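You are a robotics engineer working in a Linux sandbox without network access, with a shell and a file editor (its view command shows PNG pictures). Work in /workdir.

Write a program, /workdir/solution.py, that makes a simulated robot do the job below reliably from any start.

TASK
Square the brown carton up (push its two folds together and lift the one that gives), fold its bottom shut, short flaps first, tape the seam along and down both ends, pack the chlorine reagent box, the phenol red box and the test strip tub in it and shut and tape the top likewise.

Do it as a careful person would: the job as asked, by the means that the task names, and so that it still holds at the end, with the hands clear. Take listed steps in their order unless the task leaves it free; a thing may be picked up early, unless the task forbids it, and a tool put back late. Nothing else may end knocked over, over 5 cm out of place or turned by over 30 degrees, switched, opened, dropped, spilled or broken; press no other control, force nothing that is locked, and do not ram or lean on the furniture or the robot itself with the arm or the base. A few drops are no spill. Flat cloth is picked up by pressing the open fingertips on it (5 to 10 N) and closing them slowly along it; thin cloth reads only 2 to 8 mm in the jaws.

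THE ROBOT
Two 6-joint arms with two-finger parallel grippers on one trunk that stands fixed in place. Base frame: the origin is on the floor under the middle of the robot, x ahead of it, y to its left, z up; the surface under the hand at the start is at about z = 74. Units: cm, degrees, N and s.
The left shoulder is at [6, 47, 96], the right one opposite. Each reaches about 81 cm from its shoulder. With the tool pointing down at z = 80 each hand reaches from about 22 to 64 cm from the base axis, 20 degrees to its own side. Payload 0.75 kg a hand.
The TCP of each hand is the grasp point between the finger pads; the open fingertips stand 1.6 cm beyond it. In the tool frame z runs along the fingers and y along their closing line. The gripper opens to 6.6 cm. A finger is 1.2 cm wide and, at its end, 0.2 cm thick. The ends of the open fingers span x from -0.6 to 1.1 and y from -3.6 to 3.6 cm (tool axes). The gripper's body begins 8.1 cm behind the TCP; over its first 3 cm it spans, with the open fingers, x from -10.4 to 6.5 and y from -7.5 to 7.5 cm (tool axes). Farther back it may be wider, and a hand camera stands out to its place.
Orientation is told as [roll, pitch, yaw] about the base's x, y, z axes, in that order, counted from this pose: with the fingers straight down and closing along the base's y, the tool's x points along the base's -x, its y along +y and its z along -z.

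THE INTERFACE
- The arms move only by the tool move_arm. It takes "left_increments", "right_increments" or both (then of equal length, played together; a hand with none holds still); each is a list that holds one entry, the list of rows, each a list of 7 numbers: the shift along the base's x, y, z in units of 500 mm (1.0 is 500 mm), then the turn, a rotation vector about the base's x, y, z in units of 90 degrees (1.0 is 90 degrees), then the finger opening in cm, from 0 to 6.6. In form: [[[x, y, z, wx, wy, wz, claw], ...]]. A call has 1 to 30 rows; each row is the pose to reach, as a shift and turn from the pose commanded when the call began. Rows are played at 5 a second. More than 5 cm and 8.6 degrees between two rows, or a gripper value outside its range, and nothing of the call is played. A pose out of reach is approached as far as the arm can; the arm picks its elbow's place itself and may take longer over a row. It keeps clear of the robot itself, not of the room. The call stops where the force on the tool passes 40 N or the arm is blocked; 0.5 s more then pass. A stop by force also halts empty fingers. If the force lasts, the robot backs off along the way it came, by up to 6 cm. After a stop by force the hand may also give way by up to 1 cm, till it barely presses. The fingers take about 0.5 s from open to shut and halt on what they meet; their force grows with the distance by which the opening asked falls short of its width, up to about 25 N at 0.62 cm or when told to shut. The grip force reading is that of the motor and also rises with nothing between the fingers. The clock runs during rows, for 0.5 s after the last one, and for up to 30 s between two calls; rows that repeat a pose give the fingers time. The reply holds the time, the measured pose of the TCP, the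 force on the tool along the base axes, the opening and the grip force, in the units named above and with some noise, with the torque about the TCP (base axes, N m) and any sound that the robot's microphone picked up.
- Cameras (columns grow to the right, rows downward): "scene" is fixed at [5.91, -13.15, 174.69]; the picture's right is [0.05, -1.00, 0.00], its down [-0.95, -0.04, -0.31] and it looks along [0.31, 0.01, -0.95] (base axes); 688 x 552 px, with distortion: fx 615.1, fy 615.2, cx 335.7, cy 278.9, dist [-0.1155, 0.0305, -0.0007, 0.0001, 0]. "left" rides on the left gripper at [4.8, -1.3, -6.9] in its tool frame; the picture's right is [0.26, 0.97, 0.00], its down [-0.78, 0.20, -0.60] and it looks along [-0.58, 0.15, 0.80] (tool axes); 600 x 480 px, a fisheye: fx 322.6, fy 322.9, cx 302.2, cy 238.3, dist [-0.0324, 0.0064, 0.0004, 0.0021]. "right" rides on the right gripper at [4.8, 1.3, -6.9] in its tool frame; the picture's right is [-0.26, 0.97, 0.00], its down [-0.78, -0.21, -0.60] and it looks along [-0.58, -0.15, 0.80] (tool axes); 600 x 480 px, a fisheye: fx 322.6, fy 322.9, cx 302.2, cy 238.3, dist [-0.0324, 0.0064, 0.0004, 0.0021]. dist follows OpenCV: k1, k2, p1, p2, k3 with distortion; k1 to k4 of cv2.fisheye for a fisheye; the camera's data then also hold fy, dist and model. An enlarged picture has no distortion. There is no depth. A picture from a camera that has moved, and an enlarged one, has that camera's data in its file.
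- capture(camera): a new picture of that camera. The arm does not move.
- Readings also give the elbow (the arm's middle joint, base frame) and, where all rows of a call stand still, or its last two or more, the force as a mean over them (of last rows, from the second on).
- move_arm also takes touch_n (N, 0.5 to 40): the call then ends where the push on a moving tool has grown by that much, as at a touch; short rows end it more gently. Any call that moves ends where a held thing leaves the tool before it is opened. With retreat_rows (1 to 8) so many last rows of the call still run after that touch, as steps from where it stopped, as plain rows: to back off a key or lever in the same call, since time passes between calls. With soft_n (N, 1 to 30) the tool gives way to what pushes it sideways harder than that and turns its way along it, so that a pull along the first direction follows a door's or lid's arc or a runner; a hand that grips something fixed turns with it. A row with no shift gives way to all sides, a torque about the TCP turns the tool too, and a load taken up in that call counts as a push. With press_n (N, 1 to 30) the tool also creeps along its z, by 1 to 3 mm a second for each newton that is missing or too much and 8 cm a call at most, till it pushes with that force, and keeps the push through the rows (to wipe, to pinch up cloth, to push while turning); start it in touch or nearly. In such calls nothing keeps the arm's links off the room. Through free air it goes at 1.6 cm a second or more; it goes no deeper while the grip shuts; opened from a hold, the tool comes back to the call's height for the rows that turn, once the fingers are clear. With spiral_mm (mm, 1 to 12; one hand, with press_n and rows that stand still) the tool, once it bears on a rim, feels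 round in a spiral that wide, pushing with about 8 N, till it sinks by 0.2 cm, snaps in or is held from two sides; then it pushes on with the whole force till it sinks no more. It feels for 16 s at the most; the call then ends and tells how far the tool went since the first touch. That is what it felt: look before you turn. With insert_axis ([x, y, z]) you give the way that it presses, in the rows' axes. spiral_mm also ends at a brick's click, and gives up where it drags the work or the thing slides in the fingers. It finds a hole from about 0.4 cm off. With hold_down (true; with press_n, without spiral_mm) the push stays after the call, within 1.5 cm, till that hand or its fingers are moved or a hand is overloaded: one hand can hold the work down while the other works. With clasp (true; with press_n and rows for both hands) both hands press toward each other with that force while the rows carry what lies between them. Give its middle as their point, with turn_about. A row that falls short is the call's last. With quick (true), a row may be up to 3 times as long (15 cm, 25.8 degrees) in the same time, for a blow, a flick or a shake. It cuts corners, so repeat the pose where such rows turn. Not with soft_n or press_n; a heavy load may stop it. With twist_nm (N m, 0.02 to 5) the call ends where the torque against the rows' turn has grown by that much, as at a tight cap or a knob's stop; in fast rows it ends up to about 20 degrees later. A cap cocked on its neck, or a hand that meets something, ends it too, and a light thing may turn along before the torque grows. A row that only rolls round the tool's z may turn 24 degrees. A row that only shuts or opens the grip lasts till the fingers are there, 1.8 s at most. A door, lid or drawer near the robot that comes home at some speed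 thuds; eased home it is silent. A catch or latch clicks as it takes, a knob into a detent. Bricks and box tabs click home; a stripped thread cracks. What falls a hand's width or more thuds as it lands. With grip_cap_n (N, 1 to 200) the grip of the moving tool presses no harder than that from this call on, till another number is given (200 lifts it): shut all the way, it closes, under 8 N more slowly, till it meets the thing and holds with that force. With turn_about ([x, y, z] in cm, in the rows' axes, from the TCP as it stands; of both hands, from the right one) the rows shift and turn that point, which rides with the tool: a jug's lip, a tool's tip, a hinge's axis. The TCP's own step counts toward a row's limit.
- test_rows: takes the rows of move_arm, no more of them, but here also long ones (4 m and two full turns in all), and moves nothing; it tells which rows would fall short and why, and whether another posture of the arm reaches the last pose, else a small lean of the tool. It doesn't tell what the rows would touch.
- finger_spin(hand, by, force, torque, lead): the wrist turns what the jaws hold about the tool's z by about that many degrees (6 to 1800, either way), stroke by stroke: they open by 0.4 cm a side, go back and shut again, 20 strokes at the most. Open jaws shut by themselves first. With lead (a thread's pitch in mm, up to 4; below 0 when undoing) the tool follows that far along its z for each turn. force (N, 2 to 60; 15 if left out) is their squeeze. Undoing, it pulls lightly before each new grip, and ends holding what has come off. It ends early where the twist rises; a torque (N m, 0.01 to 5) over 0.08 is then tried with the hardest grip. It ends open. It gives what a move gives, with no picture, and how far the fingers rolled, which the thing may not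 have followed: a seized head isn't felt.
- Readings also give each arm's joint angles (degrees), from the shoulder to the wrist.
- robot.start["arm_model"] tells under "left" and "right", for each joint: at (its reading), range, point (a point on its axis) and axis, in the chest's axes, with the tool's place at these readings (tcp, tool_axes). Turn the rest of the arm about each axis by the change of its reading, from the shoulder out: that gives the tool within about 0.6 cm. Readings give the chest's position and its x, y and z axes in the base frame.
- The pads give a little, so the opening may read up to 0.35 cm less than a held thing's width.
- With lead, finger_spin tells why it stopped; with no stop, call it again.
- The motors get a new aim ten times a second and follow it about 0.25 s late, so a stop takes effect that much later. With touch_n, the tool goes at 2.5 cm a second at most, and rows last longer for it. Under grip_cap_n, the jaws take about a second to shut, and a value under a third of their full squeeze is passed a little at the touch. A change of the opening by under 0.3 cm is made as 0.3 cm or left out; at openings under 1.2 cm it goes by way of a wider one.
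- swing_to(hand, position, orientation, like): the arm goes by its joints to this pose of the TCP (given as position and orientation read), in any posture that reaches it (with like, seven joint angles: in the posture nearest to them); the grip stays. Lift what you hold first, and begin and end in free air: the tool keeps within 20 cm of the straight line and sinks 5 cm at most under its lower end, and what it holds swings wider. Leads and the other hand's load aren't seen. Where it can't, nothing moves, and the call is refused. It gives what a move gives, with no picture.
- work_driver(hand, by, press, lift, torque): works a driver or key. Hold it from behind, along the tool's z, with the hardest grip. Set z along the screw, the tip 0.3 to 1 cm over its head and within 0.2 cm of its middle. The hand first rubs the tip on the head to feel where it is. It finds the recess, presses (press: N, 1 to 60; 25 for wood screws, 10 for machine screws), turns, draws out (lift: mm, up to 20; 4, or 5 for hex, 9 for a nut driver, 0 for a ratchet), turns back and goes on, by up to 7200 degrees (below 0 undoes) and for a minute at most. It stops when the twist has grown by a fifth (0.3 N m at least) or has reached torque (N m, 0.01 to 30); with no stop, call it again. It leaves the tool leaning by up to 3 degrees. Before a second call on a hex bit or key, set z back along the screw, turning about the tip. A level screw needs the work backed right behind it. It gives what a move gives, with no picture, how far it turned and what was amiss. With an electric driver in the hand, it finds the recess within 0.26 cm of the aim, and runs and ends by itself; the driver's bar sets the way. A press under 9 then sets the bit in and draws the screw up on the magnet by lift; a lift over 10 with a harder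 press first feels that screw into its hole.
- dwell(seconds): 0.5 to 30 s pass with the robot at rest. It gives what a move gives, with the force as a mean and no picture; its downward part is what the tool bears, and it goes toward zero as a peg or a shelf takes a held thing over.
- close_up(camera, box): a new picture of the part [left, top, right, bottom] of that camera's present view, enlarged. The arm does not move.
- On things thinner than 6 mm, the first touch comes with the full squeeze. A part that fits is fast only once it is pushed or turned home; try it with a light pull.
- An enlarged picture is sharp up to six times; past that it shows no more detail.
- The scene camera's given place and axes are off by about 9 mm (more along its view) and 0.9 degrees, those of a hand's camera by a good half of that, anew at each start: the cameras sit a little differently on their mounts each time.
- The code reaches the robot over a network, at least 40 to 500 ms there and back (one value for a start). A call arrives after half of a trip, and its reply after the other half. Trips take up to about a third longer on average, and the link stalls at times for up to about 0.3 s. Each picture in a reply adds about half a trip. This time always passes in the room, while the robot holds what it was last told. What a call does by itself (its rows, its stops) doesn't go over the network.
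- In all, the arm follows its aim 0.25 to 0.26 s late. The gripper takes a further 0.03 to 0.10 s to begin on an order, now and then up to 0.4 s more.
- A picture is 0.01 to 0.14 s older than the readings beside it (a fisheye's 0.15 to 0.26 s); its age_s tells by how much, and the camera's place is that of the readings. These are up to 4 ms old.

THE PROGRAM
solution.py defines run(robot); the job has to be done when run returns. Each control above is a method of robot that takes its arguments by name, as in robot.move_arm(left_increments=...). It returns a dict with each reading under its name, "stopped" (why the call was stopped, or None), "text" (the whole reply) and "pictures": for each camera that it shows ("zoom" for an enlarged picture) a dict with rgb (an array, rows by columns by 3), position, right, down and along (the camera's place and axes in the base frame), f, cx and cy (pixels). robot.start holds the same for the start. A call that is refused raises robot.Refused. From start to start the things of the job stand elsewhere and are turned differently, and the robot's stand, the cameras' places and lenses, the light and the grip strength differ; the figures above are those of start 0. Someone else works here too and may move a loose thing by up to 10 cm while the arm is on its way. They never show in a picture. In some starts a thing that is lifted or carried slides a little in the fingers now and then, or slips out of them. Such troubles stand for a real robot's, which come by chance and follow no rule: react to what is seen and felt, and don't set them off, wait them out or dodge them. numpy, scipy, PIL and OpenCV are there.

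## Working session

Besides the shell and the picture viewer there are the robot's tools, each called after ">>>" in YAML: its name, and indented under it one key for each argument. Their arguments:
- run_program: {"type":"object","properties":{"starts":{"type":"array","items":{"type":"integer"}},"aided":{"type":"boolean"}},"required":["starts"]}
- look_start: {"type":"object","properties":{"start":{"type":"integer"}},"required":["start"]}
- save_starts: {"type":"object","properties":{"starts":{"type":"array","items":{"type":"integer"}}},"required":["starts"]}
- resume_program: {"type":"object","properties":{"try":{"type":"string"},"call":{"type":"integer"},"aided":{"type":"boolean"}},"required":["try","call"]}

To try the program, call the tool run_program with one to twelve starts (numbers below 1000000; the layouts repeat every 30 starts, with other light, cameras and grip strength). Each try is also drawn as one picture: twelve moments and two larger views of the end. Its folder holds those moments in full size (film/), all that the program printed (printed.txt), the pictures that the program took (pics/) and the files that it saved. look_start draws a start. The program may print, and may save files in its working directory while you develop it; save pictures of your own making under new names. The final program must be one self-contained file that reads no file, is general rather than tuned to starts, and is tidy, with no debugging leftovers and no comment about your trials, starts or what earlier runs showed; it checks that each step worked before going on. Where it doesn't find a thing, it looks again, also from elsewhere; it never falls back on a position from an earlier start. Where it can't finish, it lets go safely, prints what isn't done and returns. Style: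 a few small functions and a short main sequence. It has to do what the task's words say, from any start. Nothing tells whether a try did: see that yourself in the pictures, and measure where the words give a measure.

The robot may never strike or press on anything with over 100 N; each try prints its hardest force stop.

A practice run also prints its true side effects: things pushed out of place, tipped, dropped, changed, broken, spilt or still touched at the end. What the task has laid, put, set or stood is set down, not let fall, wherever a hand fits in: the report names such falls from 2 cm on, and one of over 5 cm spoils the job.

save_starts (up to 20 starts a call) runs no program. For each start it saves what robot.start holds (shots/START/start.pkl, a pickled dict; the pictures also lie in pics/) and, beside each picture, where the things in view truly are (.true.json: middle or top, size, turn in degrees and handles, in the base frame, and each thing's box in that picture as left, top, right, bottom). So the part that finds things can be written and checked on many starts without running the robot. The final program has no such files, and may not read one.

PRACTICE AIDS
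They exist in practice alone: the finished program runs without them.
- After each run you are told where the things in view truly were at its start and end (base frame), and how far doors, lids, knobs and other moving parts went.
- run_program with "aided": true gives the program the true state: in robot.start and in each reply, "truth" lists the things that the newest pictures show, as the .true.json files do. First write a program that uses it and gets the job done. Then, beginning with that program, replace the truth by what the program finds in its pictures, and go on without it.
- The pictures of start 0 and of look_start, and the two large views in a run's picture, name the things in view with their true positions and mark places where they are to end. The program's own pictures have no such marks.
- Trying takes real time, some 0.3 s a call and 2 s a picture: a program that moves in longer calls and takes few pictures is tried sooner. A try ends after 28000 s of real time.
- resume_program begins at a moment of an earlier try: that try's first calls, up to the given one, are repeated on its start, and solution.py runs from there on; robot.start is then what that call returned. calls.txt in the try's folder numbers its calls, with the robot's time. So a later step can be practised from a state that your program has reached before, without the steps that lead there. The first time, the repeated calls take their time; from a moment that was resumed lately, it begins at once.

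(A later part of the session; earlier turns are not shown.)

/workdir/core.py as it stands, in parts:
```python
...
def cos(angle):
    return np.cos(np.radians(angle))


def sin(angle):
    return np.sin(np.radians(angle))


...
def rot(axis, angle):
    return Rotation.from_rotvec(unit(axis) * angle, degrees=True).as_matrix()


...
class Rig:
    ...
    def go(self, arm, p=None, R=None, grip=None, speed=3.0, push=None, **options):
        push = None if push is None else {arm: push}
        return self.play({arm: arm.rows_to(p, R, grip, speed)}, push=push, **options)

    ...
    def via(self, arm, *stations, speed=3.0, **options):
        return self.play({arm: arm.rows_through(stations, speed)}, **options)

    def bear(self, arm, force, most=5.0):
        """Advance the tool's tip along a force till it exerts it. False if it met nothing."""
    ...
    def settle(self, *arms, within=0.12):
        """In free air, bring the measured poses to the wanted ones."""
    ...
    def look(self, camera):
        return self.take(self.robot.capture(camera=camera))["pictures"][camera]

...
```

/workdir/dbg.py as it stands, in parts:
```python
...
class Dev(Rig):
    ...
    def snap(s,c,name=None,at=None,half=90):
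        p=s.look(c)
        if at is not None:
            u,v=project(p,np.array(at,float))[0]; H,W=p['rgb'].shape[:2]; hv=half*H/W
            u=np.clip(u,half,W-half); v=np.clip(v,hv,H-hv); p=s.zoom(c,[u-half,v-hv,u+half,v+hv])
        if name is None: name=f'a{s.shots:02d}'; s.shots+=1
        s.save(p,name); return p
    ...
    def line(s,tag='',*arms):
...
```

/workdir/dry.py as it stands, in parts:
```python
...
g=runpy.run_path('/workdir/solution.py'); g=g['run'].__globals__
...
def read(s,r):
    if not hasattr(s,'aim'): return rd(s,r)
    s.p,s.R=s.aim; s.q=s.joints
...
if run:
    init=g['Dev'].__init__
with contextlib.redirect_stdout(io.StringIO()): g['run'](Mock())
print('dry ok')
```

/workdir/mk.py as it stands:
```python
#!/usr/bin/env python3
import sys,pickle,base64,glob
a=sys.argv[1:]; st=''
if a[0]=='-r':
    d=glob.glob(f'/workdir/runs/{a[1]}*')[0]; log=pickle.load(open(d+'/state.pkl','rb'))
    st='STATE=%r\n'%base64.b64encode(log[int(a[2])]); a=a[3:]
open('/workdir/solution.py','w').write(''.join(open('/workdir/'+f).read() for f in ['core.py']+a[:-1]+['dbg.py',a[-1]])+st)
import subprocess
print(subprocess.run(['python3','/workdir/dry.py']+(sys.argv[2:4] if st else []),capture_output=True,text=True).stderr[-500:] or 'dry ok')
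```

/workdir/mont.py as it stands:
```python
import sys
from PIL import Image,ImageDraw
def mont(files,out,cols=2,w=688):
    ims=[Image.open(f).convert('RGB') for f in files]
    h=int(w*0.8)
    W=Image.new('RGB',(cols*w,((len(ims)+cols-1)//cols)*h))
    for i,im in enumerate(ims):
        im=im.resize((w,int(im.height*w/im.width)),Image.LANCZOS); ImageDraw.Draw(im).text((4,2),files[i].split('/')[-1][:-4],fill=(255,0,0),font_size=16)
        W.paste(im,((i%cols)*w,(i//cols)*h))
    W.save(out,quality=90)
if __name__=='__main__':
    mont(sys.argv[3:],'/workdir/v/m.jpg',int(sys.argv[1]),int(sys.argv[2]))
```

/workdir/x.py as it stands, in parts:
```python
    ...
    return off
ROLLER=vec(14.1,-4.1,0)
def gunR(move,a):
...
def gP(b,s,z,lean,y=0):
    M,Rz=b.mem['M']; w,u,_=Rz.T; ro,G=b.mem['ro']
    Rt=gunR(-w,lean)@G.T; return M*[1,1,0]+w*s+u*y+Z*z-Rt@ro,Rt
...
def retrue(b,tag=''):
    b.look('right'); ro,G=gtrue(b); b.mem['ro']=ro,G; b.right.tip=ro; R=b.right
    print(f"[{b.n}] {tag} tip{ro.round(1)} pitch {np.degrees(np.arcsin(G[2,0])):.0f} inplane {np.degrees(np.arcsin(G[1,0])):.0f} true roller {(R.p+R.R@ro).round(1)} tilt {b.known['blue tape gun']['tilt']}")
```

```bash
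cd /workdir; cat >> x.py <<'EOF'
def gS(b):
    M,Rz=b.mem['M']; R=b.right; v=Rz.T@(R.aim[0]+R.aim[1]@R.tip-M*[1,1,0]); return v[0],v[2]
def gl(b,tag=''):
    R=b.right; M,Rz=b.mem['M']; t=b.last['text']; snd=[l for l in t.split('\n') if 'heard' in l.lower()]
    b.line(f"{tag} {snd or ''} ro{(Rz.T@(R.p+R.R@R.tip-M*[1,1,0])).round(1)}",R)
EOF
cat > e38.py <<'EOF'
def main(b,L,R):
    M,Rz=b.mem['M']; w,u,_=Rz.T; M[1]=-1.15
    b.go(R,*gP(b,13.6,87,10),speed=1); print(b.bear(R,-w*3)); gl(b,'wall'); s,z=gS(b)
    b.go(R,*gP(b,s,91,10),speed=0.5,hold=1); gl(b,'up'); retrue(b)
    top=93.1
    for a in (30,60,90):
        b.go(R,*gP(b,s-1.4+1.4*cos(a),top-1.4+1.4*sin(a),10),speed=0.3,push=-w*3*cos(a)-Z*6*sin(a),hold=1); gl(b,f'a{a}')
    b.go(R,*gP(b,9,top,10),speed=0.4,push=-Z*10,hold=1); gl(b); retrue(b); b.snap('scene',at=[45,-1,92],half=70)
    b.go(R,*gP(b,6,top,10),speed=0.4,hold=1); gl(b); retrue(b)
    b.go(R,*gP(b,3,top,10),speed=0.4,hold=1); gl(b); retrue(b); b.snap('scene',at=[43,-1,92],half=70); b.snap('right')
    b.go(L,push=0*Z); b.via(L,(L.aim[0]+Z*4,),(L.aim[0]+Z*8+u*20,)); b.look('scene'); gl(b,'left off')
    for k,le in ((0,20),(-3,30),(-6,40),(-9,45)):
        b.go(R,*gP(b,k,top,le),speed=0.4,hold=1); gl(b); retrue(b)
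    b.snap('scene',at=[36,-1,92],half=90)
EOF
./mk.py -r 055 238 x.py e38.py
```

```text
top,le),speed=0.4,hold=1); gl(b); retrue(b)
    ~~~~^^^^^^^^^^^^^^^^^^^^^^^^^^^^^^^^^^^^
  File "/workdir/solution.py", line 240, in go
    return self.play({arm: arm.rows_to(p, R, grip, speed)}, push=push, **options)
           ~~~~~~~~~^^^^^^^^^^^^^^^^^^^^^^^^^^^^^^^^^^^^^^^^^^^^^^^^^^^^^^^^^^^^^
  File "/workdir/solution.py", line 441, in play
    raise Exception(f'unreachable {arm.name} {p} {q}')
Exception: unreachable right [  4.9   -0.38 134.72] [ 93.33 -13.41  82.5   -9.68  28.59 175.09]
```

>>> resume_program:
  try: "055_start12"
  call: 238
  aided: true

```text
start 12: the program ran to its end; ended at 454 s after 33 calls; force stops 0; side effects: test gun is still touched; picture: runs/056_start12/film.png
truly, at the start (base frame, cm): brown carton middle [36.0, -4.1, 74.2], turned -78.0 degrees; chlorine reagent box middle [42.6, 20.5, 75.7], turned -34.0 degrees; brown carton inside top [31.6, -5.0, 81.8], turned -78.0 degrees; phenol red box middle [31.6, 26.9, 75.5], turned 141.0 degrees; test strip tub middle [55.7, 16.3, 76.2], turned -112.0 degrees; brown carton left bottom flap middle [26.9, -2.5, 74.8], turned to 0.0 degrees (shut 90.0, open 0.0); brown carton left top flap middle [43.5, 1.1, 74.8], turned to 0.0 degrees (shut 90.0, open 0.0); brown carton front bottom flap middle [27.3, -6.0, 74.2], turned to 0.0 degrees (shut 90.0, open 0.0); brown carton left wall middle [35.2, -0.7, 74.8], turned to 2.0 degrees (shut 90.0, open 0.0); brown carton back bottom flap middle [30.5, -20.6, 75.1], turned to 0.0 degrees (shut 90.0, open 0.0); brown carton back wall middle [39.2, -18.7, 75.1], turned to 178.0 degrees (shut 90.0, open 0.0); brown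 carton front top flap middle [44.7, -2.2, 74.2], turned to 0.0 degrees (shut 90.0, open 0.0); brown carton back top flap middle [47.9, -16.8, 75.1], turned to 0.0 degrees (shut 90.0, open 0.0)
truly, at the end (base frame, cm): brown carton middle [36.7, 7.4, 86.6], turned -180.0 degrees; chlorine reagent box middle [42.4, 31.6, 75.7], turned 0.0 degrees; brown carton inside top [36.8, -0.2, 91.1], turned -180.0 degrees; phenol red box middle [31.6, 26.9, 75.5], turned 141.0 degrees; test strip tub middle [56.2, 17.9, 76.2], turned -106.0 degrees; blue tape gun middle [21.4, -1.9, 106.3], turned -3.0 degrees; brown carton front bottom flap middle [36.7, 3.6, 92.1], turned to 84.0 degrees (shut 90.0, open 0.0); brown carton right bottom flap middle [29.2, -0.4, 91.3], turned to 90.2 degrees (shut 90.0, open 0.0); brown carton right wall middle [25.3, -0.3, 86.6], turned to 88.0 degrees (shut 90.0, open 0.0); brown carton back bottom flap middle [36.3, -4.1, 91.7], turned to 90.3 degrees (shut 90.0, open 0.0); brown carton left bottom flap middle [43.9, -0.1, 91.3], turned to 90.1 degrees (shut 90.0, open 0.0); brown carton front top flap middle [36.7, 6.9, 77.8], turned to 7.5 degrees (shut 90.0, open 0.0); brown carton right top flap middle [25.3, -0.4, 78.1], turned to -0.0 degrees (shut 90.0, open 0.0); brown carton left wall middle [47.7, -0.2, 86.6], turned to 88.0 degrees (shut 90.0, open 0.0); brown carton back wall middle [36.3, -7.9, 86.6], turned to 92.0 degrees (shut 90.0, open 0.0); brown carton back top flap middle [36.3, -8.1, 77.8], turned to -2.1 degrees (shut 90.0, open 0.0)
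truly, parts that move: brown carton left bottom flap turns from 90 (shut) to 0 (open) degrees: 0 at the start, 0 to 90.5 on the way, 90.1 at the end; brown carton left top flap turns from 90 (shut) to 0 (open) degrees: 0 at the start, 0 to 0.1 on the way, 0.1 at the end; brown carton front bottom flap turns from 90 (shut) to 0 (open) degrees: 0 at the start, 0 to 84.7 on the way, 84 at the end; brown carton left wall turns from 90 (shut) to 0 (open) degrees: 2 at the start, 2 to 88.1 on the way, 88 at the end; brown carton back bottom flap turns from 90 (shut) to 0 (open) degrees: 0 at the start, 0 to 90.4 on the way, 90.3 at the end; brown carton back wall turns from 90 (shut) to 0 (open) degrees: 178 at the start, 91.9 to 178 on the way, 92 at the end; brown carton front top flap turns from 90 (shut) to 0 (open) degrees: 0 at the start, 0 to 7.5 on the way, 7.5 at the end; brown carton back top flap turns from 90 (shut) to 0 (open) degrees: 0 at the start, -2.3 to 2.1 on the way, -2.1 at the end
 110.3] e[0.18 -0.13 -0.3 ] F[17 8 -5] w2.17 C[36.7, 6.5, 86.6] y-180 t90 W=88 bb=90 fb=84 ft=1 lb=90 rb=90
[243] up ro[13 0.1 90.8] R[48.7 -1 114.4] e[0.14 0.06 -0.22] F[7 3 -10] w2.17 C[36.7, 6.5, 86.6] y-180 t90 W=88 bb=90 fb=84 ft=1 lb=90 rb=90
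[244]  tip[-23.6  -1.5   2.4] pitch 6 inplane 4 true roller [50.1 -0.9 90.7] tilt 90
[245] a30 ro[13.3 -0.5 91.5] R[48.7 -1 115.2] e[0.38 -0.11 -0.9 ] F[7 2 -10] w2.17 C[36.7, 6.5, 86.6] y-180 t90 W=88 bb=90 fb=84 ft=1 lb=90 rb=90
[246] a60 ro[13.2 -0.8 91.5] R[48.5 -1.2 115.2] e[0.73 -0.28 -1.37] F[19 10 -3] w2.17 C[36.7, 6.5, 86.6] y-180 t90 W=88 bb=90 fb=84 ft=1 lb=90 rb=90
[247] a90 ro[13.1 -1.1 91.7] R[48.2 -1.4 115.3] e[1.1 -0.48 -1.46] F[17 9 -3] w2.17 C[36.7, 6.5, 86.6] y-180 t90 W=88 bb=90 fb=84 ft=1 lb=90 rb=90
[248] ro[12 -2.1 90.9] R[46.2 -2 114.5] e[1.78 -1 -2.29] F[18 8 -3] w2.22 C[36.7, 6.5, 86.6] y-180 t90 W=88 bb=90 fb=84 ft=1 lb=90 rb=90
[249]  tip[-23.5  -0.    3. ] pitch 8 inplane 7 true roller [50.  -2.6 91.1] tilt 88
[252] ro[10.1 -2.3 90.8] R[43.6 -2.1 114.3] e[2.17 -1.1 -2.48] F[13 6 -7] w2.43 C[36.7, 6.5, 86.6] y-180 t90 W=88 bb=90 fb=85 ft=1 lb=90 rb=90
[253]  tip[-23.3   3.    3.7] pitch 9 inplane 15 true roller [49.7 -2.8 91.3] tilt 88
[254] ro[4.3 -0.3 93 ] R[38.6 -1 116.7] e[0.21 -0.13 -0.15] F[7 5 6] w2.68 C[36.7, 6.5, 86.6] y-180 t90 W=88 bb=90 fb=85 ft=1 lb=90 rb=90
[255]  tip[-23.    5.9   2.3] pitch 6 inplane 21 true roller [43.8 -2.8 93.5] tilt 84
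[261] left off ro[7.2 -1.7 93.5] R[38.6 -1.1 116.8] e[0.2 -0.21 -0.12] F[7 4 5] w2.68 C[36.7, 6.5, 86.6] y-180 t90 W=88 bb=90 fb=85 lb=90 rb=90
[262] ro[1.5 -0.8 93.3] R[32 -1.6 116.4] e[0.9 -0.64 0.08] F[8 2 8] w2.64 C[36.7, 6.9, 86.6] y-180 t90 W=88 bb=90 fb=84 ft=4 lb=90 rb=90
[263]  tip[-23.    5.7   1.5] pitch 4 inplane 21 true roller [37.9 -2.7 93.5] tilt 86
[264] ro[-1.3 -1 93.3] R[25.5 -1.5 114.8] e[1.13 -0.56 -0.1 ] F[7 2 6] w2.64 C[36.7, 7.2, 86.6] y-180 t90 W=88 bb=90 fb=83 ft=6 lb=90 rb=90
[265]  tip[-22.7   5.5   1.2] pitch 4 inplane 21 true roller [35.1 -2.4 93.5] tilt 87
[266] ro[-4.9 -0.9 93.1] R[18.7 -1.3 112.5] e[0.93 -0.37 -0.21] F[6 3 6] w2.66 C[36.7, 7.4, 86.6] y-180 t90 W=88 bb=90 fb=84 ft=7 lb=90 rb=90
[267]  tip[-22.2   5.9   1.3] pitch 4 inplane 22 true roller [31.9 -2.  93.6] tilt 87
[268] ro[-8 -0.7 93.1] R[14 -1.1 111 ] e[0.76 -0.25 -0.15] F[4 4 5] w2.7 C[36.7, 7.4, 86.6] y-180 t90 W=88 bb=90 bt=-2 fb=84 ft=8 lb=90 rb=90
[269]  tip[-21.9   6.4   0.7] pitch 3 inplane 22 true roller [28.8 -2.4 93.6] tilt 87
```

```bash
cd /workdir; python3 mont.py 2 688 runs/056_start12/a0*.png
```

```text
(no output)
```

View /workdir/v/m.jpg

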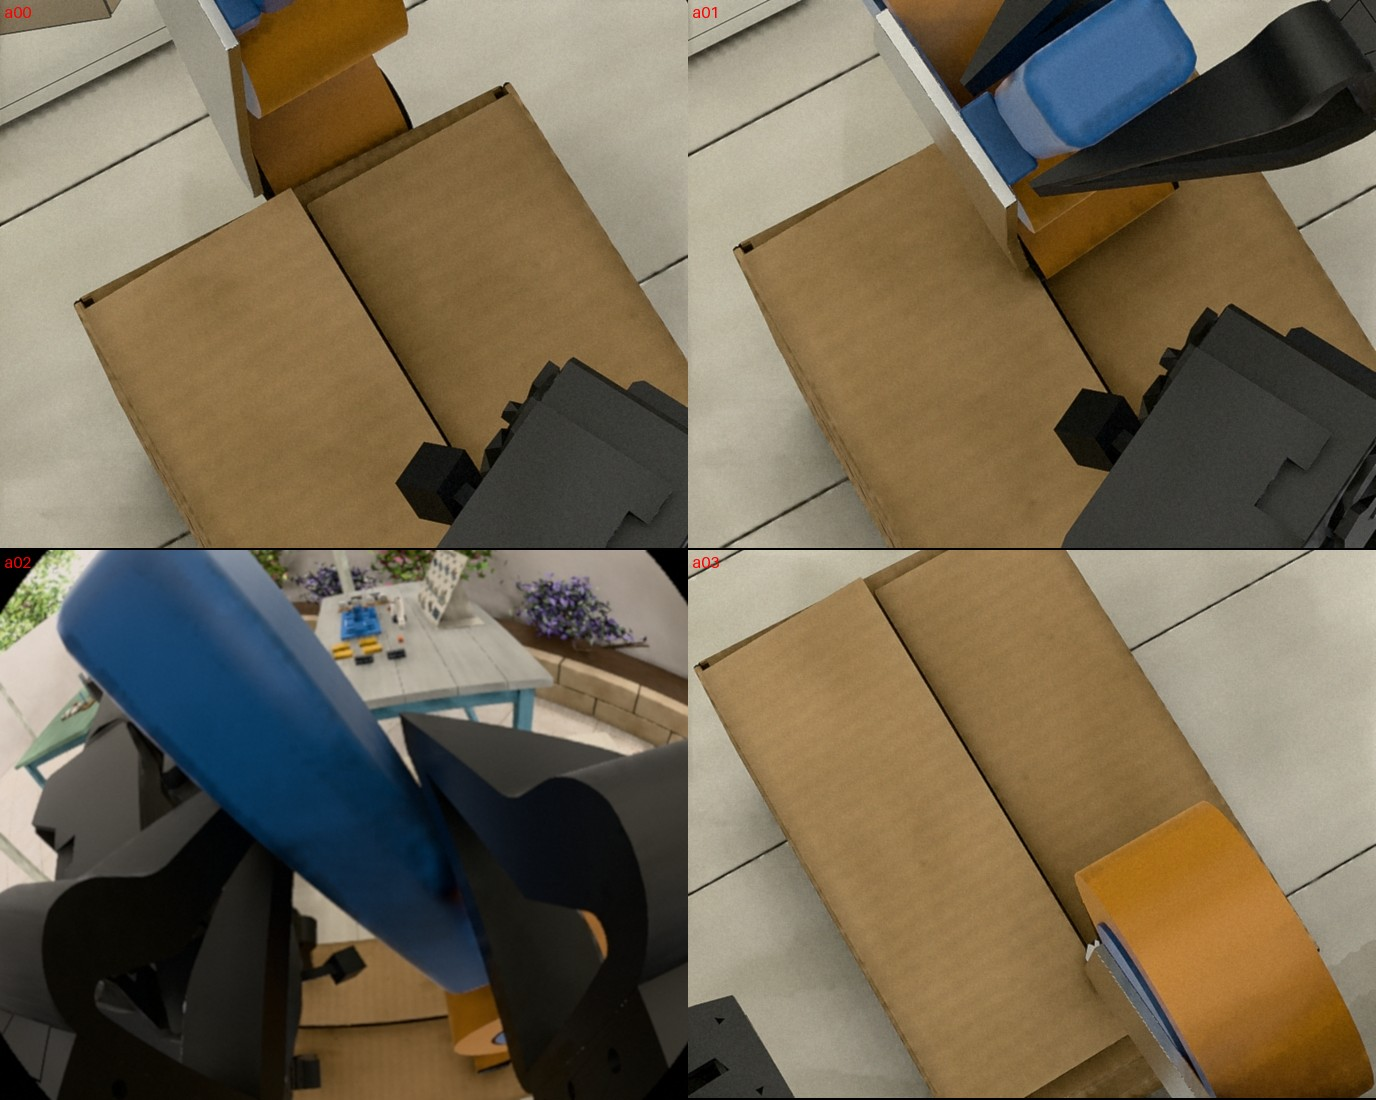

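```bash
cd /workdir; sed -i 's/^ROLLER=vec(14.1,-4.1,0)/ROLLER=vec(13.75,-4.65,0.1)/' x.py
python3 - <<'EOF'
s=open('/workdir/dry.py').read()
s=s.replace("if run:\n    init=g['Dev'].__init__\n","if 'gtrue' in g: g['gtrue']=lambda b:(g['vec'](-23,-2.8,2.2),g['rot'](g['Y'],185))\n")
open('/workdir/dry.py','w').write(s)
EOF
cat > e38.py <<'EOF'
def main(b,L,R):
    M,Rz=b.mem['M']; w,u,_=Rz.T; M[1]=-1.15; retrue(b)
    b.go(L,R=rot(w,-3)@L.aim[1],hold=1); b.bear(L,-Z*18); b.line('left',L)
    b.go(R,*gP(b,14,87,10),speed=1); b.settle(R); print(b.bear(R,-w*2.5)); gl(b,'wall'); s,z=gS(b); retrue(b)
    b.go(R,*gP(b,s,91,10),speed=0.5,hold=1); gl(b,'up'); retrue(b)
    top=93.5
    b.go(R,*gP(b,s-0.1,92.6,10),speed=0.4,push=-w*1)
    b.go(R,*gP(b,s-0.9,93.8,10),speed=0.4,push=0*Z)
    b.go(R,*gP(b,10.7,93.9,10),speed=0.4,hold=1); gl(b); b.bear(R,-Z*10); gl(b); retrue(b); top=gS(b)[1]
    b.go(R,*gP(b,7,top,10),speed=0.4,hold=1); gl(b); retrue(b)
    b.go(R,*gP(b,3,top,10),speed=0.4,hold=1); gl(b); retrue(b); b.snap('scene',at=[43,-1,92],half=70)
    b.go(L,push=0*Z); b.via(L,(L.aim[0]+Z*4,),(L.aim[0]+Z*8+u*20,)); b.look('scene'); gl(b,'left off')
    for k,le in ((-3,25),(-9,35)):
        b.go(R,*gP(b,k,top,le),speed=0.4,hold=1); gl(b); retrue(b)
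    b.snap('scene',at=[36,-1,92],half=90)
EOF
./mk.py -r 055 238 x.py e38.py
```

```text
dry ok
```

>>> resume_program:
  try: "055_start12"
  call: 238
  aided: true

```text
start 12: the program ran to its end; ended at 455 s after 34 calls; force stops 0; side effects: test gun is still touched; picture: runs/057_start12/film.png
truly, at the start (base frame, cm): brown carton middle [36.0, -4.1, 74.2], turned -78.0 degrees; chlorine reagent box middle [42.6, 20.5, 75.7], turned -34.0 degrees; brown carton inside top [31.6, -5.0, 81.8], turned -78.0 degrees; phenol red box middle [31.6, 26.9, 75.5], turned 141.0 degrees; test strip tub middle [55.7, 16.3, 76.2], turned -112.0 degrees; brown carton left bottom flap middle [26.9, -2.5, 74.8], turned to 0.0 degrees (shut 90.0, open 0.0); brown carton left top flap middle [43.5, 1.1, 74.8], turned to 0.0 degrees (shut 90.0, open 0.0); brown carton front bottom flap middle [27.3, -6.0, 74.2], turned to 0.0 degrees (shut 90.0, open 0.0); brown carton left wall middle [35.2, -0.7, 74.8], turned to 2.0 degrees (shut 90.0, open 0.0); brown carton back bottom flap middle [30.5, -20.6, 75.1], turned to 0.0 degrees (shut 90.0, open 0.0); brown carton back wall middle [39.2, -18.7, 75.1], turned to 178.0 degrees (shut 90.0, open 0.0); brown carton front top flap middle [44.7, -2.2, 74.2], turned to 0.0 degrees (shut 90.0, open 0.0); brown carton back top flap middle [47.9, -16.8, 75.1], turned to 0.0 degrees (shut 90.0, open 0.0)
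truly, at the end (base frame, cm): brown carton middle [36.7, 6.7, 86.6], turned -180.0 degrees; chlorine reagent box middle [42.4, 31.6, 75.7], turned 0.0 degrees; brown carton inside top [36.8, -1.0, 91.1], turned -180.0 degrees; phenol red box middle [31.6, 26.9, 75.5], turned 141.0 degrees; test strip tub middle [56.2, 17.9, 76.2], turned -106.0 degrees; blue tape gun middle [23.7, -1.3, 107.5], turned -1.0 degrees; brown carton front bottom flap middle [36.8, 2.8, 91.7], turned to 90.3 degrees (shut 90.0, open 0.0); brown carton right bottom flap middle [29.2, -1.2, 91.3], turned to 90.0 degrees (shut 90.0, open 0.0); brown carton right wall middle [25.4, -1.1, 86.6], turned to 88.1 degrees (shut 90.0, open 0.0); brown carton back bottom flap middle [36.3, -4.9, 91.7], turned to 90.3 degrees (shut 90.0, open 0.0); brown carton left bottom flap middle [43.9, -0.9, 91.3], turned to 90.0 degrees (shut 90.0, open 0.0); brown carton front top flap middle [36.7, 6.5, 77.8], turned to 1.9 degrees (shut 90.0, open 0.0); brown carton right top flap middle [25.4, -1.1, 78.2], turned to -0.0 degrees (shut 90.0, open 0.0); brown carton left wall middle [47.7, -1.0, 86.6], turned to 88.1 degrees (shut 90.0, open 0.0); brown carton back wall middle [36.4, -8.7, 86.6], turned to 91.9 degrees (shut 90.0, open 0.0); brown carton left top flap middle [47.7, -1.0, 78.2], turned to 0.1 degrees (shut 90.0, open 0.0)
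truly, parts that move: brown carton left bottom flap turns from 90 (shut) to 0 (open) degrees: 0 at the start, 0 to 90 on the way, 90 at the end; brown carton left top flap turns from 90 (shut) to 0 (open) degrees: 0 at the start, 0 to 0.1 on the way, 0.1 at the end; brown carton front bottom flap turns from 90 (shut) to 0 (open) degrees: 0 at the start, 0 to 90.3 on the way, 90.3 at the end; brown carton left wall turns from 90 (shut) to 0 (open) degrees: 2 at the start, 2 to 88.1 on the way, 88.1 at the end; brown carton back bottom flap turns from 90 (shut) to 0 (open) degrees: 0 at the start, 0 to 90.3 on the way, 90.3 at the end; brown carton back wall turns from 90 (shut) to 0 (open) degrees: 178 at the start, 91.9 to 178 on the way, 91.9 at the end; brown carton front top flap turns from 90 (shut) to 0 (open) degrees: 0 at the start, 0 to 2.2 on the way, 1.9 at the end; brown carton back top flap turns from 90 (shut) to 0 (open) degrees: 0 at the start, 0 to 0 on the way, 0 at the end
[239]  tip[-23.1  -2.6   2.2] pitch 6 inplane 2 true roller [50.5 -1.1 87.1] tilt 90
[242] left L[28.6 -1.2 93.6] e[0.02 0.17 0 ] F[5 -10 13] C[36.7, 6.6, 86.6] y-180 t90 W=88 bb=90 fb=89 ft=2 lb=90 rb=90
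True
[247] wall ro[12.5 -0.1 86.5] R[48.8 -0.9 109.9] e[0.2 0.06 -0.49] F[17 9 -6] w2.17 C[36.7, 6.7, 86.6] y-180 t90 W=88 bb=90 fb=90 ft=2 lb=90 rb=90
[248]  tip[-23.1  -2.3   2.4] pitch 7 inplane 3 true roller [49.3 -0.9 86.5] tilt 89
[249] up ro[12.6 -0.1 90.8] R[48.8 -0.8 114.1] e[0.22 -0.02 -0.2 ] F[4 2 -9] w2.17 C[36.7, 6.7, 86.6] y-180 t90 W=88 bb=90 fb=90 ft=2 lb=90 rb=90
[250]  tip[-23.3  -2.1   2.2] pitch 6 inplane 3 true roller [49.4 -1.3 90.7] tilt 89
[253] ro[10.4 -0 93.6] R[46.7 -0.9 117.1] e[0.08 0.04 -0.25] F[15 9 -1] w2.17 C[36.7, 6.7, 86.6] y-180 t90 W=88 bb=90 fb=90 ft=2 lb=90 rb=90
[255] ro[10.4 -0.1 93.5] R[46.5 -0.9 117 ] e[-0.08 0.03 0 ] F[10 5 7] w2.17 C[36.7, 6.7, 86.6] y-180 t90 W=88 bb=90 fb=90 ft=2 lb=90 rb=90
[256]  tip[-23.3  -1.9   2.2] pitch 6 inplane 4 true roller [47.1 -1.2 93.6] tilt 89
[257] ['heard: rip'] ro[7.6 -0.5 93.5] R[43.2 -1.2 116.9] e[0.24 -0.29 -0.08] F[10 4 7] w2.17 C[36.7, 6.7, 86.6] y-180 t90 W=88 bb=90 fb=90 ft=2 lb=90 rb=90
[258]  tip[-23.2  -2.3   2.2] pitch 6 inplane 3 true roller [43.8 -1.5 93.6] tilt 89
[259] ['heard: rip, rip'] ro[3.6 -0.3 93.5] R[39.2 -1.1 116.9] e[0.31 -0.17 -0.08] F[8 6 5] w2.17 C[36.7, 6.7, 86.6] y-180 t90 W=88 bb=90 fb=90 ft=2 lb=90 rb=90
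[260]  tip[-23.2  -2.    2.2] pitch 6 inplane 4 true roller [40.5 -1.5 93.5] tilt 89
[265] left off ro[3.9 -0.4 93.5] R[39.2 -1.1 116.9] e[0.26 -0.17 -0.07] F[8 5 5] w2.17 C[36.7, 6.7, 86.6] y-180 t90 W=88 bb=90 fb=90 ft=2 lb=90 rb=90
[267] ro[-2.7 -0.5 93.1] R[27.4 -1.1 115.6] e[0.38 -0.16 -0.43] F[6 5 5] w2.17 C[36.7, 6.7, 86.6] y-180 t90 W=88 bb=90 fb=90 ft=2 lb=90 rb=90
[268]  tip[-22.7  -1.8   2.7] pitch 8 inplane 4 true roller [33.8 -1.1 93.6] tilt 89
[269] ['heard: rip, rip, rip'] ro[-9 -0.5 93 ] R[17.7 -0.9 113.7] e[0.24 0.01 -0.47] F[5 6 4] w2.17 C[36.7, 6.7, 86.6] y-180 t90 W=88 bb=90 fb=90 ft=2 lb=90 rb=90
[270]  tip[-22.3  -1.3   2.8] pitch 8 inplane 5 true roller [27.8 -1.5 93.6] tilt 88
```

```bash
cd /workdir; python3 mont.py 2 600 runs/057_start12/a0*.png
```

```text
(no output)
```

View /workdir/v/m.jpg

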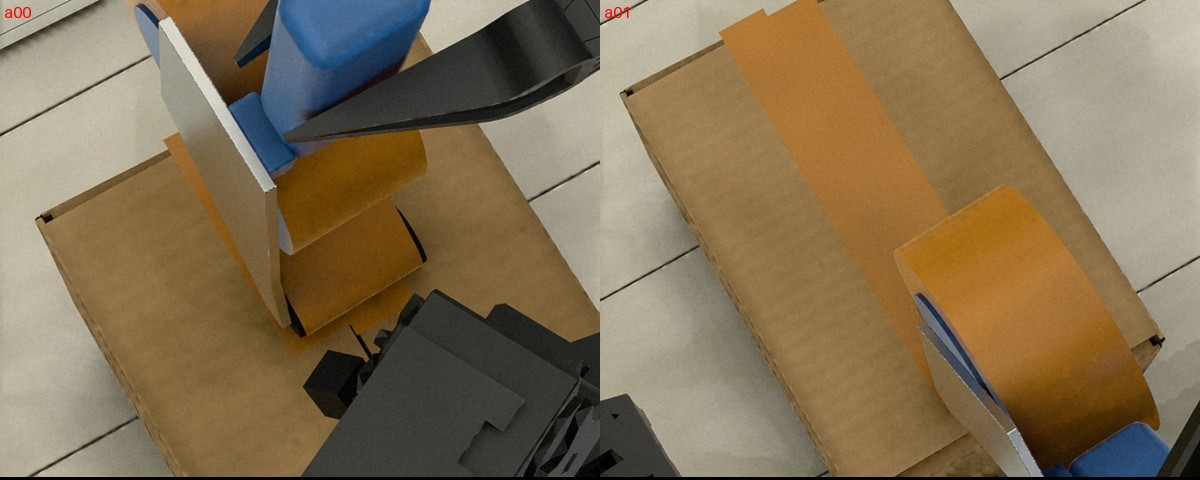

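```bash
cd /workdir && cat core.py
```

```text
"""Square a carton up, shut and tape its bottom, pack three things, shut and tape its top.

Lengths are in cm and angles in degrees; poses are (position, rotation matrix) in the base frame.
"""
import cv2
import numpy as np
from scipy import ndimage, optimize
from scipy.spatial.transform import Rotation

X, Y, Z = np.eye(3)
DOWN = np.diag([-1.0, 1.0, -1.0])
TABLE = 74.0
OPEN = 6.6


class Trouble(Exception):
    """A step did not work."""


# ---------------------------------------------------------------- geometry

def vec(*parts):
    return np.array(parts, float)


def unit(v):
    return np.asarray(v, float) / np.linalg.norm(v)


def cos(angle):
    return np.cos(np.radians(angle))


def sin(angle):
    return np.sin(np.radians(angle))


def wrap(angle, period=360):
    return (angle + period / 2) % period - period / 2


def heading(v):
    return np.degrees(np.arctan2(v[1], v[0]))


def rot(axis, angle):
    return Rotation.from_rotvec(unit(axis) * angle, degrees=True).as_matrix()


def rotvec(R):
    return Rotation.from_matrix(R).as_rotvec(degrees=True)


def frame(z, x=None, y=None):
    """Axes with the given z and, as nearly as can be, the given x or y."""
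    z = unit(z)
    y = unit(np.cross(z, x if y is None else np.cross(y, z)))
    return np.column_stack([np.cross(y, z), y, z])


def between(a, b, share):
    """The pose that lies this share of the way from a to b."""
    turn = Rotation.from_rotvec(rotvec(b[1] @ a[1].T) * share, degrees=True).as_matrix()
    return a[0] + (b[0] - a[0]) * share, turn @ a[1]


# ---------------------------------------------------------------- arms

UPPER, FORE, HAND, CRANK = 30.58, 30.0, 19.97, 11.24
JOINT_RANGE = np.array([[-175, 175], [-104, 70], [2, 178], [-175, 175], [-105, 126], [-175, 175]])
STIFFNESS = np.array([90.0, 300, 235, 70, 180, 13])  # N m a radian
TOOL = np.array([[0.0, 0, 1], [0, 1, 0], [-1, 0, 0]])


def excess(q, margin=3):
    """By how much joint angles pass their range."""
    return np.maximum(0, np.maximum(JOINT_RANGE[:, 0] + margin - q, q - JOINT_RANGE[:, 1] + margin)).sum()


class Arm:
    """One arm: its kinematics, its readings, and the lag of its soft joints."""

    def __init__(self, name, reply):
        self.name = name
        self.side = 1 if name == "left" else -1
        self.shoulder = vec(6, 47 * self.side, 96)
        self.grip = OPEN
        self.push, self.tip = np.zeros(3), vec(0, 0, 1.6)  # the force to exert, and where on the tool
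        self.load, self.load_at = 0.0, np.zeros(3)  # the weight carried, and where on the tool
        self.read(reply)
        self.lagging = vec(0, -0.7, -0.1, 0, 0, 0)
        self.rebase()
        self.command = self.pose_at(self.joints - self.lag(self.joints))

    def read(self, reply):
        self.p = vec(*reply[self.name + "_position"])
        self.R = Rotation.from_euler("xyz", reply[self.name + "_orientation"], degrees=True).as_matrix() @ DOWN
        self.q = np.delete(reply[self.name + "_joint angles"], 2)
        self.force = vec(*reply.get(self.name + "_mean force", reply[self.name + "_force"]))
        self.torque = vec(*reply[self.name + "_ft_torque"])
        self.width = reply[self.name + "_grip_width"]

    def rebase(self):
        """Take the measured pose as the one wanted."""
        self.aim = (self.p, self.R)
        self.joints = self.solve(self.aim, self.q)
        self.turning_point = self.joints.copy()
        self.trim = np.zeros(6)

    def pose_at(self, q):
        R = rot(Z, -self.side * q[0]) @ rot(Y, q[1])
        wrist = self.shoulder + R @ vec(sin(CRANK), 0, cos(CRANK)) * UPPER
        R = R @ rot(Y, q[2] - 90)
        wrist = wrist + R[:, 0] * FORE
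        R = R @ rot(X, -self.side * q[3]) @ rot(Y, q[4]) @ rot(X, -self.side * q[5]) @ TOOL
        return wrist + R[:, 2] * HAND, R

    def solve(self, pose, near):
        """The joints for a pose, in the posture nearest to the given one."""
        p, R = pose
        d = p - R[:, 2] * HAND - self.shoulder
        reach, span = np.hypot(d[0], d[1]), np.linalg.norm(d)
        bend = np.arccos(np.clip((UPPER ** 2 + span ** 2 - FORE ** 2) / (2 * UPPER * span), -1, 1))
        upper = heading((reach, d[2])) + np.degrees(bend)
        fore = heading((reach - UPPER * cos(upper), d[2] - UPPER * sin(upper)))
        wrist = (rot(Z, heading(d)) @ rot(Y, -fore)).T @ R @ TOOL.T
        a, b, c = Rotation.from_matrix(wrist).as_euler("XYX", degrees=True)
        s = -self.side
        ways = [vec(s * heading(d), 90 - CRANK - upper, CRANK + upper - fore, wrap(s * a + k), e, wrap(s * c + k))
                for k, e in ((0, b), (180, -b))]
        return min(ways, key=lambda q: np.abs(q - near).sum() + 50 * excess(q))

    def reaches(self, pose):
        q = self.solve(pose, self.joints)
        return not excess(q) and np.linalg.norm(self.pose_at(q)[0] - pose[0]) < 0.05

    def lag(self, q):
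        """How far the joints rest from their command, through gravity and friction."""
        elbow = cos(q[1] + q[2] - 90)
        shoulder = elbow + 1.58 * sin(q[1] + CRANK)
        sag = vec(0, 0.53 * shoulder, 0.38 * elbow, 0, 0, 0)
        friction = vec(0.12, 0.39 * shoulder + 0.09, 0.36 * elbow + 0.1, 0.14, 0.14, 0.14)
        return sag + friction * self.lagging

    def give(self, q, force, at):
        """How far the command must lead the joints for this point of the tool to exert a force."""
        points = [p + R @ at for p, R in map(self.pose_at, q + np.vstack([np.zeros(6), np.eye(6) * 0.1]))]
        torque = (np.array(points[1:]) - points[0]) @ force / 100 / np.radians(0.1)
        return np.degrees(torque / STIFFNESS)

    def lead(self, pose):
        """The command that brings the tool to this pose, coming from the last one."""
        q = self.solve(pose, self.joints)
        step = wrap(q - self.turning_point)
        moved = np.abs(step) > 0.06
        self.lagging = np.where(moved, -np.sign(step), self.lagging)
        self.turning_point = np.where(moved, q, self.turning_point)
        self.trim = self.trim * np.exp(-np.abs(wrap(q - self.joints)) / 15)
        self.aim, self.joints = pose, q
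        strain = sum(self.give(q, force, at) for force, at in ((self.push, self.tip), (Z * self.load, self.load_at))
                     if force.any())
        return self.pose_at(q - self.lag(q) + self.trim + strain)

    def correct(self):
        """Make the next command take up what the joints still lack."""
        lack = wrap(self.joints - self.solve((self.p, self.R), self.joints))
        off = np.abs(lack) > 0.08
        same_way = np.sign(lack) == -self.lagging
        self.trim = np.clip(self.trim + np.where(off, np.where(same_way, lack, 0.4 * lack), 0), -2, 2)
        self.lagging = np.where(off, -np.sign(lack), self.lagging)

    def resync(self):
        """After a long move in free air, put what is amiss down to the reckoning of the command."""
        self.command = (self.command[0] + self.error, self.R @ self.aim[1].T @ self.command[1])

    def rows_to(self, p=None, R=None, grip=None, speed=3.0, start=None):
        """Evenly spaced (position, axes, grip) rows to a pose; what is left out stays."""
        p0, R0, grip0 = start or (*self.aim, self.grip)
        goal = (p0 if p is None else np.asarray(p, float), R0 if R is None else R)
        turn = np.linalg.norm(rotvec(goal[1] @ R0.T))
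        n = int(np.ceil(max(0.5, np.linalg.norm(goal[0] - p0) / speed, turn / min(6, 4 * speed))))
        return [(*between((p0, R0), goal, (i + 1) / n), grip0 if grip is None else grip) for i in range(n)]

    def rows_round(self, p, R, grip=None, speed=3.0):
        """Rows to a pose that turn the wrist's joints evenly, while the TCP goes straight."""
        goal = self.solve((np.asarray(p, float), R), self.joints)
        n = int(np.ceil(max(1, np.linalg.norm(p - self.aim[0]) / speed, np.linalg.norm(goal - self.joints) / 5)))
        shares = np.arange(1, n + 1)[:, None] / n
        return [(self.aim[0] + (p - self.aim[0]) * share, self.pose_at(self.joints + (goal - self.joints) * share)[1],
                 self.grip if grip is None else grip) for share in shares]

    def rows_through(self, stations, speed=3.0):
        rows = []
        for station in stations:
            rows += self.rows_to(*station, speed=speed, start=rows[-1] if rows else None)
        return rows

    @property
    def error(self):
        return self.p - self.aim[0]


class Rig:
    """The robot: both arms and the cameras."""

    def __init__(self, robot):
        self.robot = robot
        self.left, self.right = self.arms = Arm("left", robot.start), Arm("right", robot.start)

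    def take(self, reply):
        if "left_position" in reply:
            for arm in self.arms:
                arm.read(reply)
        return reply

    def play(self, tracks, hold=0, push=None, **options):
        """Play rows of one or both arms together, while their pushes change evenly. False if stopped."""
        n = max(len(rows) for rows in tracks.values())
        pushes = {arm: np.linspace(arm.push, (push or {}).get(arm, arm.push), n + 1)[1:] for arm in tracks}
        tracks = {arm: [rows[min(len(rows) - 1, i)] for i in range(n + hold)] for arm, rows in tracks.items()}
        for first in range(0, n + hold, 30):
            call = {}
            for arm, rows in tracks.items():
                p0, R0 = arm.command
                steps = []
                for i, (p, R, arm.grip) in enumerate(rows[first:first + 30], first):
                    arm.push = pushes[arm][min(i, n - 1)]
                    arm.command = arm.lead((p, R))
                    steps.append([*(arm.command[0] - p0) / 50, *rotvec(arm.command[1] @ R0.T) / 90, arm.grip])
                call[arm.name + "_increments"] = [np.array(steps).tolist()]
            if self.take(self.robot.move_arm(**call, **options))["stopped"]:
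                for arm in tracks:
                    arm.rebase()
                    arm.command = arm.aim
                return False
        return True

    def go(self, arm, p=None, R=None, grip=None, speed=3.0, push=None, **options):
        push = None if push is None else {arm: push}
        return self.play({arm: arm.rows_to(p, R, grip, speed)}, push=push, **options)

    def swing(self, arm, p, R, grip=None, speed=3.0, **options):
        return self.play({arm: arm.rows_round(p, R, grip, speed)}, **options)

    def shift(self, arm, by, **options):
        return self.go(arm, arm.aim[0] + by, **options)

    def via(self, arm, *stations, speed=3.0, **options):
        return self.play({arm: arm.rows_through(stations, speed)}, **options)

    def bear(self, arm, force, most=5.0):
        """Advance the tool's tip along a force till it exerts it. False if it met nothing."""
        way, start = unit(force), arm.aim[0]
        while (arm.aim[0] - start) @ way < most:
            self.go(arm, push=force, hold=2)
            ahead = (arm.p + arm.R @ arm.tip - arm.aim[0] - arm.aim[1] @ arm.tip) @ way
            arm.aim = (arm.aim[0] + way * ahead, arm.aim[1])
            if ahead < 0.1:
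                return True
        return False

    def settle(self, *arms, within=0.12):
        """In free air, bring the measured poses to the wanted ones."""
        for _ in range(3):
            off = [arm for arm in arms if np.linalg.norm(arm.error) > within]
            if not off:
                return
            for arm in off:
                arm.correct()
            self.play({arm: arm.rows_to() for arm in off}, hold=1)

    def look(self, camera):
        return self.take(self.robot.capture(camera=camera))["pictures"][camera]

    def zoom(self, camera, box):
        return self.take(self.robot.close_up(camera=camera, box=[int(b) for b in box]))["pictures"]["zoom"]


# ---------------------------------------------------------------- cameras

def project(cam, points):
    """Pixels of base-frame points."""
    x, y, z = ((np.atleast_2d(points) - cam["position"]) @ np.array([cam["right"], cam["down"], cam["along"]]).T).T
    k = cam.get("dist")
    if cam.get("model") == "fisheye":
        r = np.hypot(x, y) + 1e-9
        t = np.arctan2(r, z)
        t = t * (1 + k[0] * t ** 2 + k[1] * t ** 4 + k[2] * t ** 6 + k[3] * t ** 8)
        u, v = x / r * t, y / r * t
    else:
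        u, v = x / z, y / z
        if cam.get("model"):
            r2 = np.minimum(u * u + v * v, 1.5)
            g = 1 + k[0] * r2 + k[1] * r2 ** 2 + k[4] * r2 ** 3
            u, v = (u * g + 2 * k[2] * u * v + k[3] * (r2 + 2 * u * u),
                    v * g + k[2] * (r2 + 2 * v * v) + 2 * k[3] * u * v)
    return np.column_stack([cam["f"] * u + cam["cx"], cam.get("fy", cam["f"]) * v + cam["cy"]])
```

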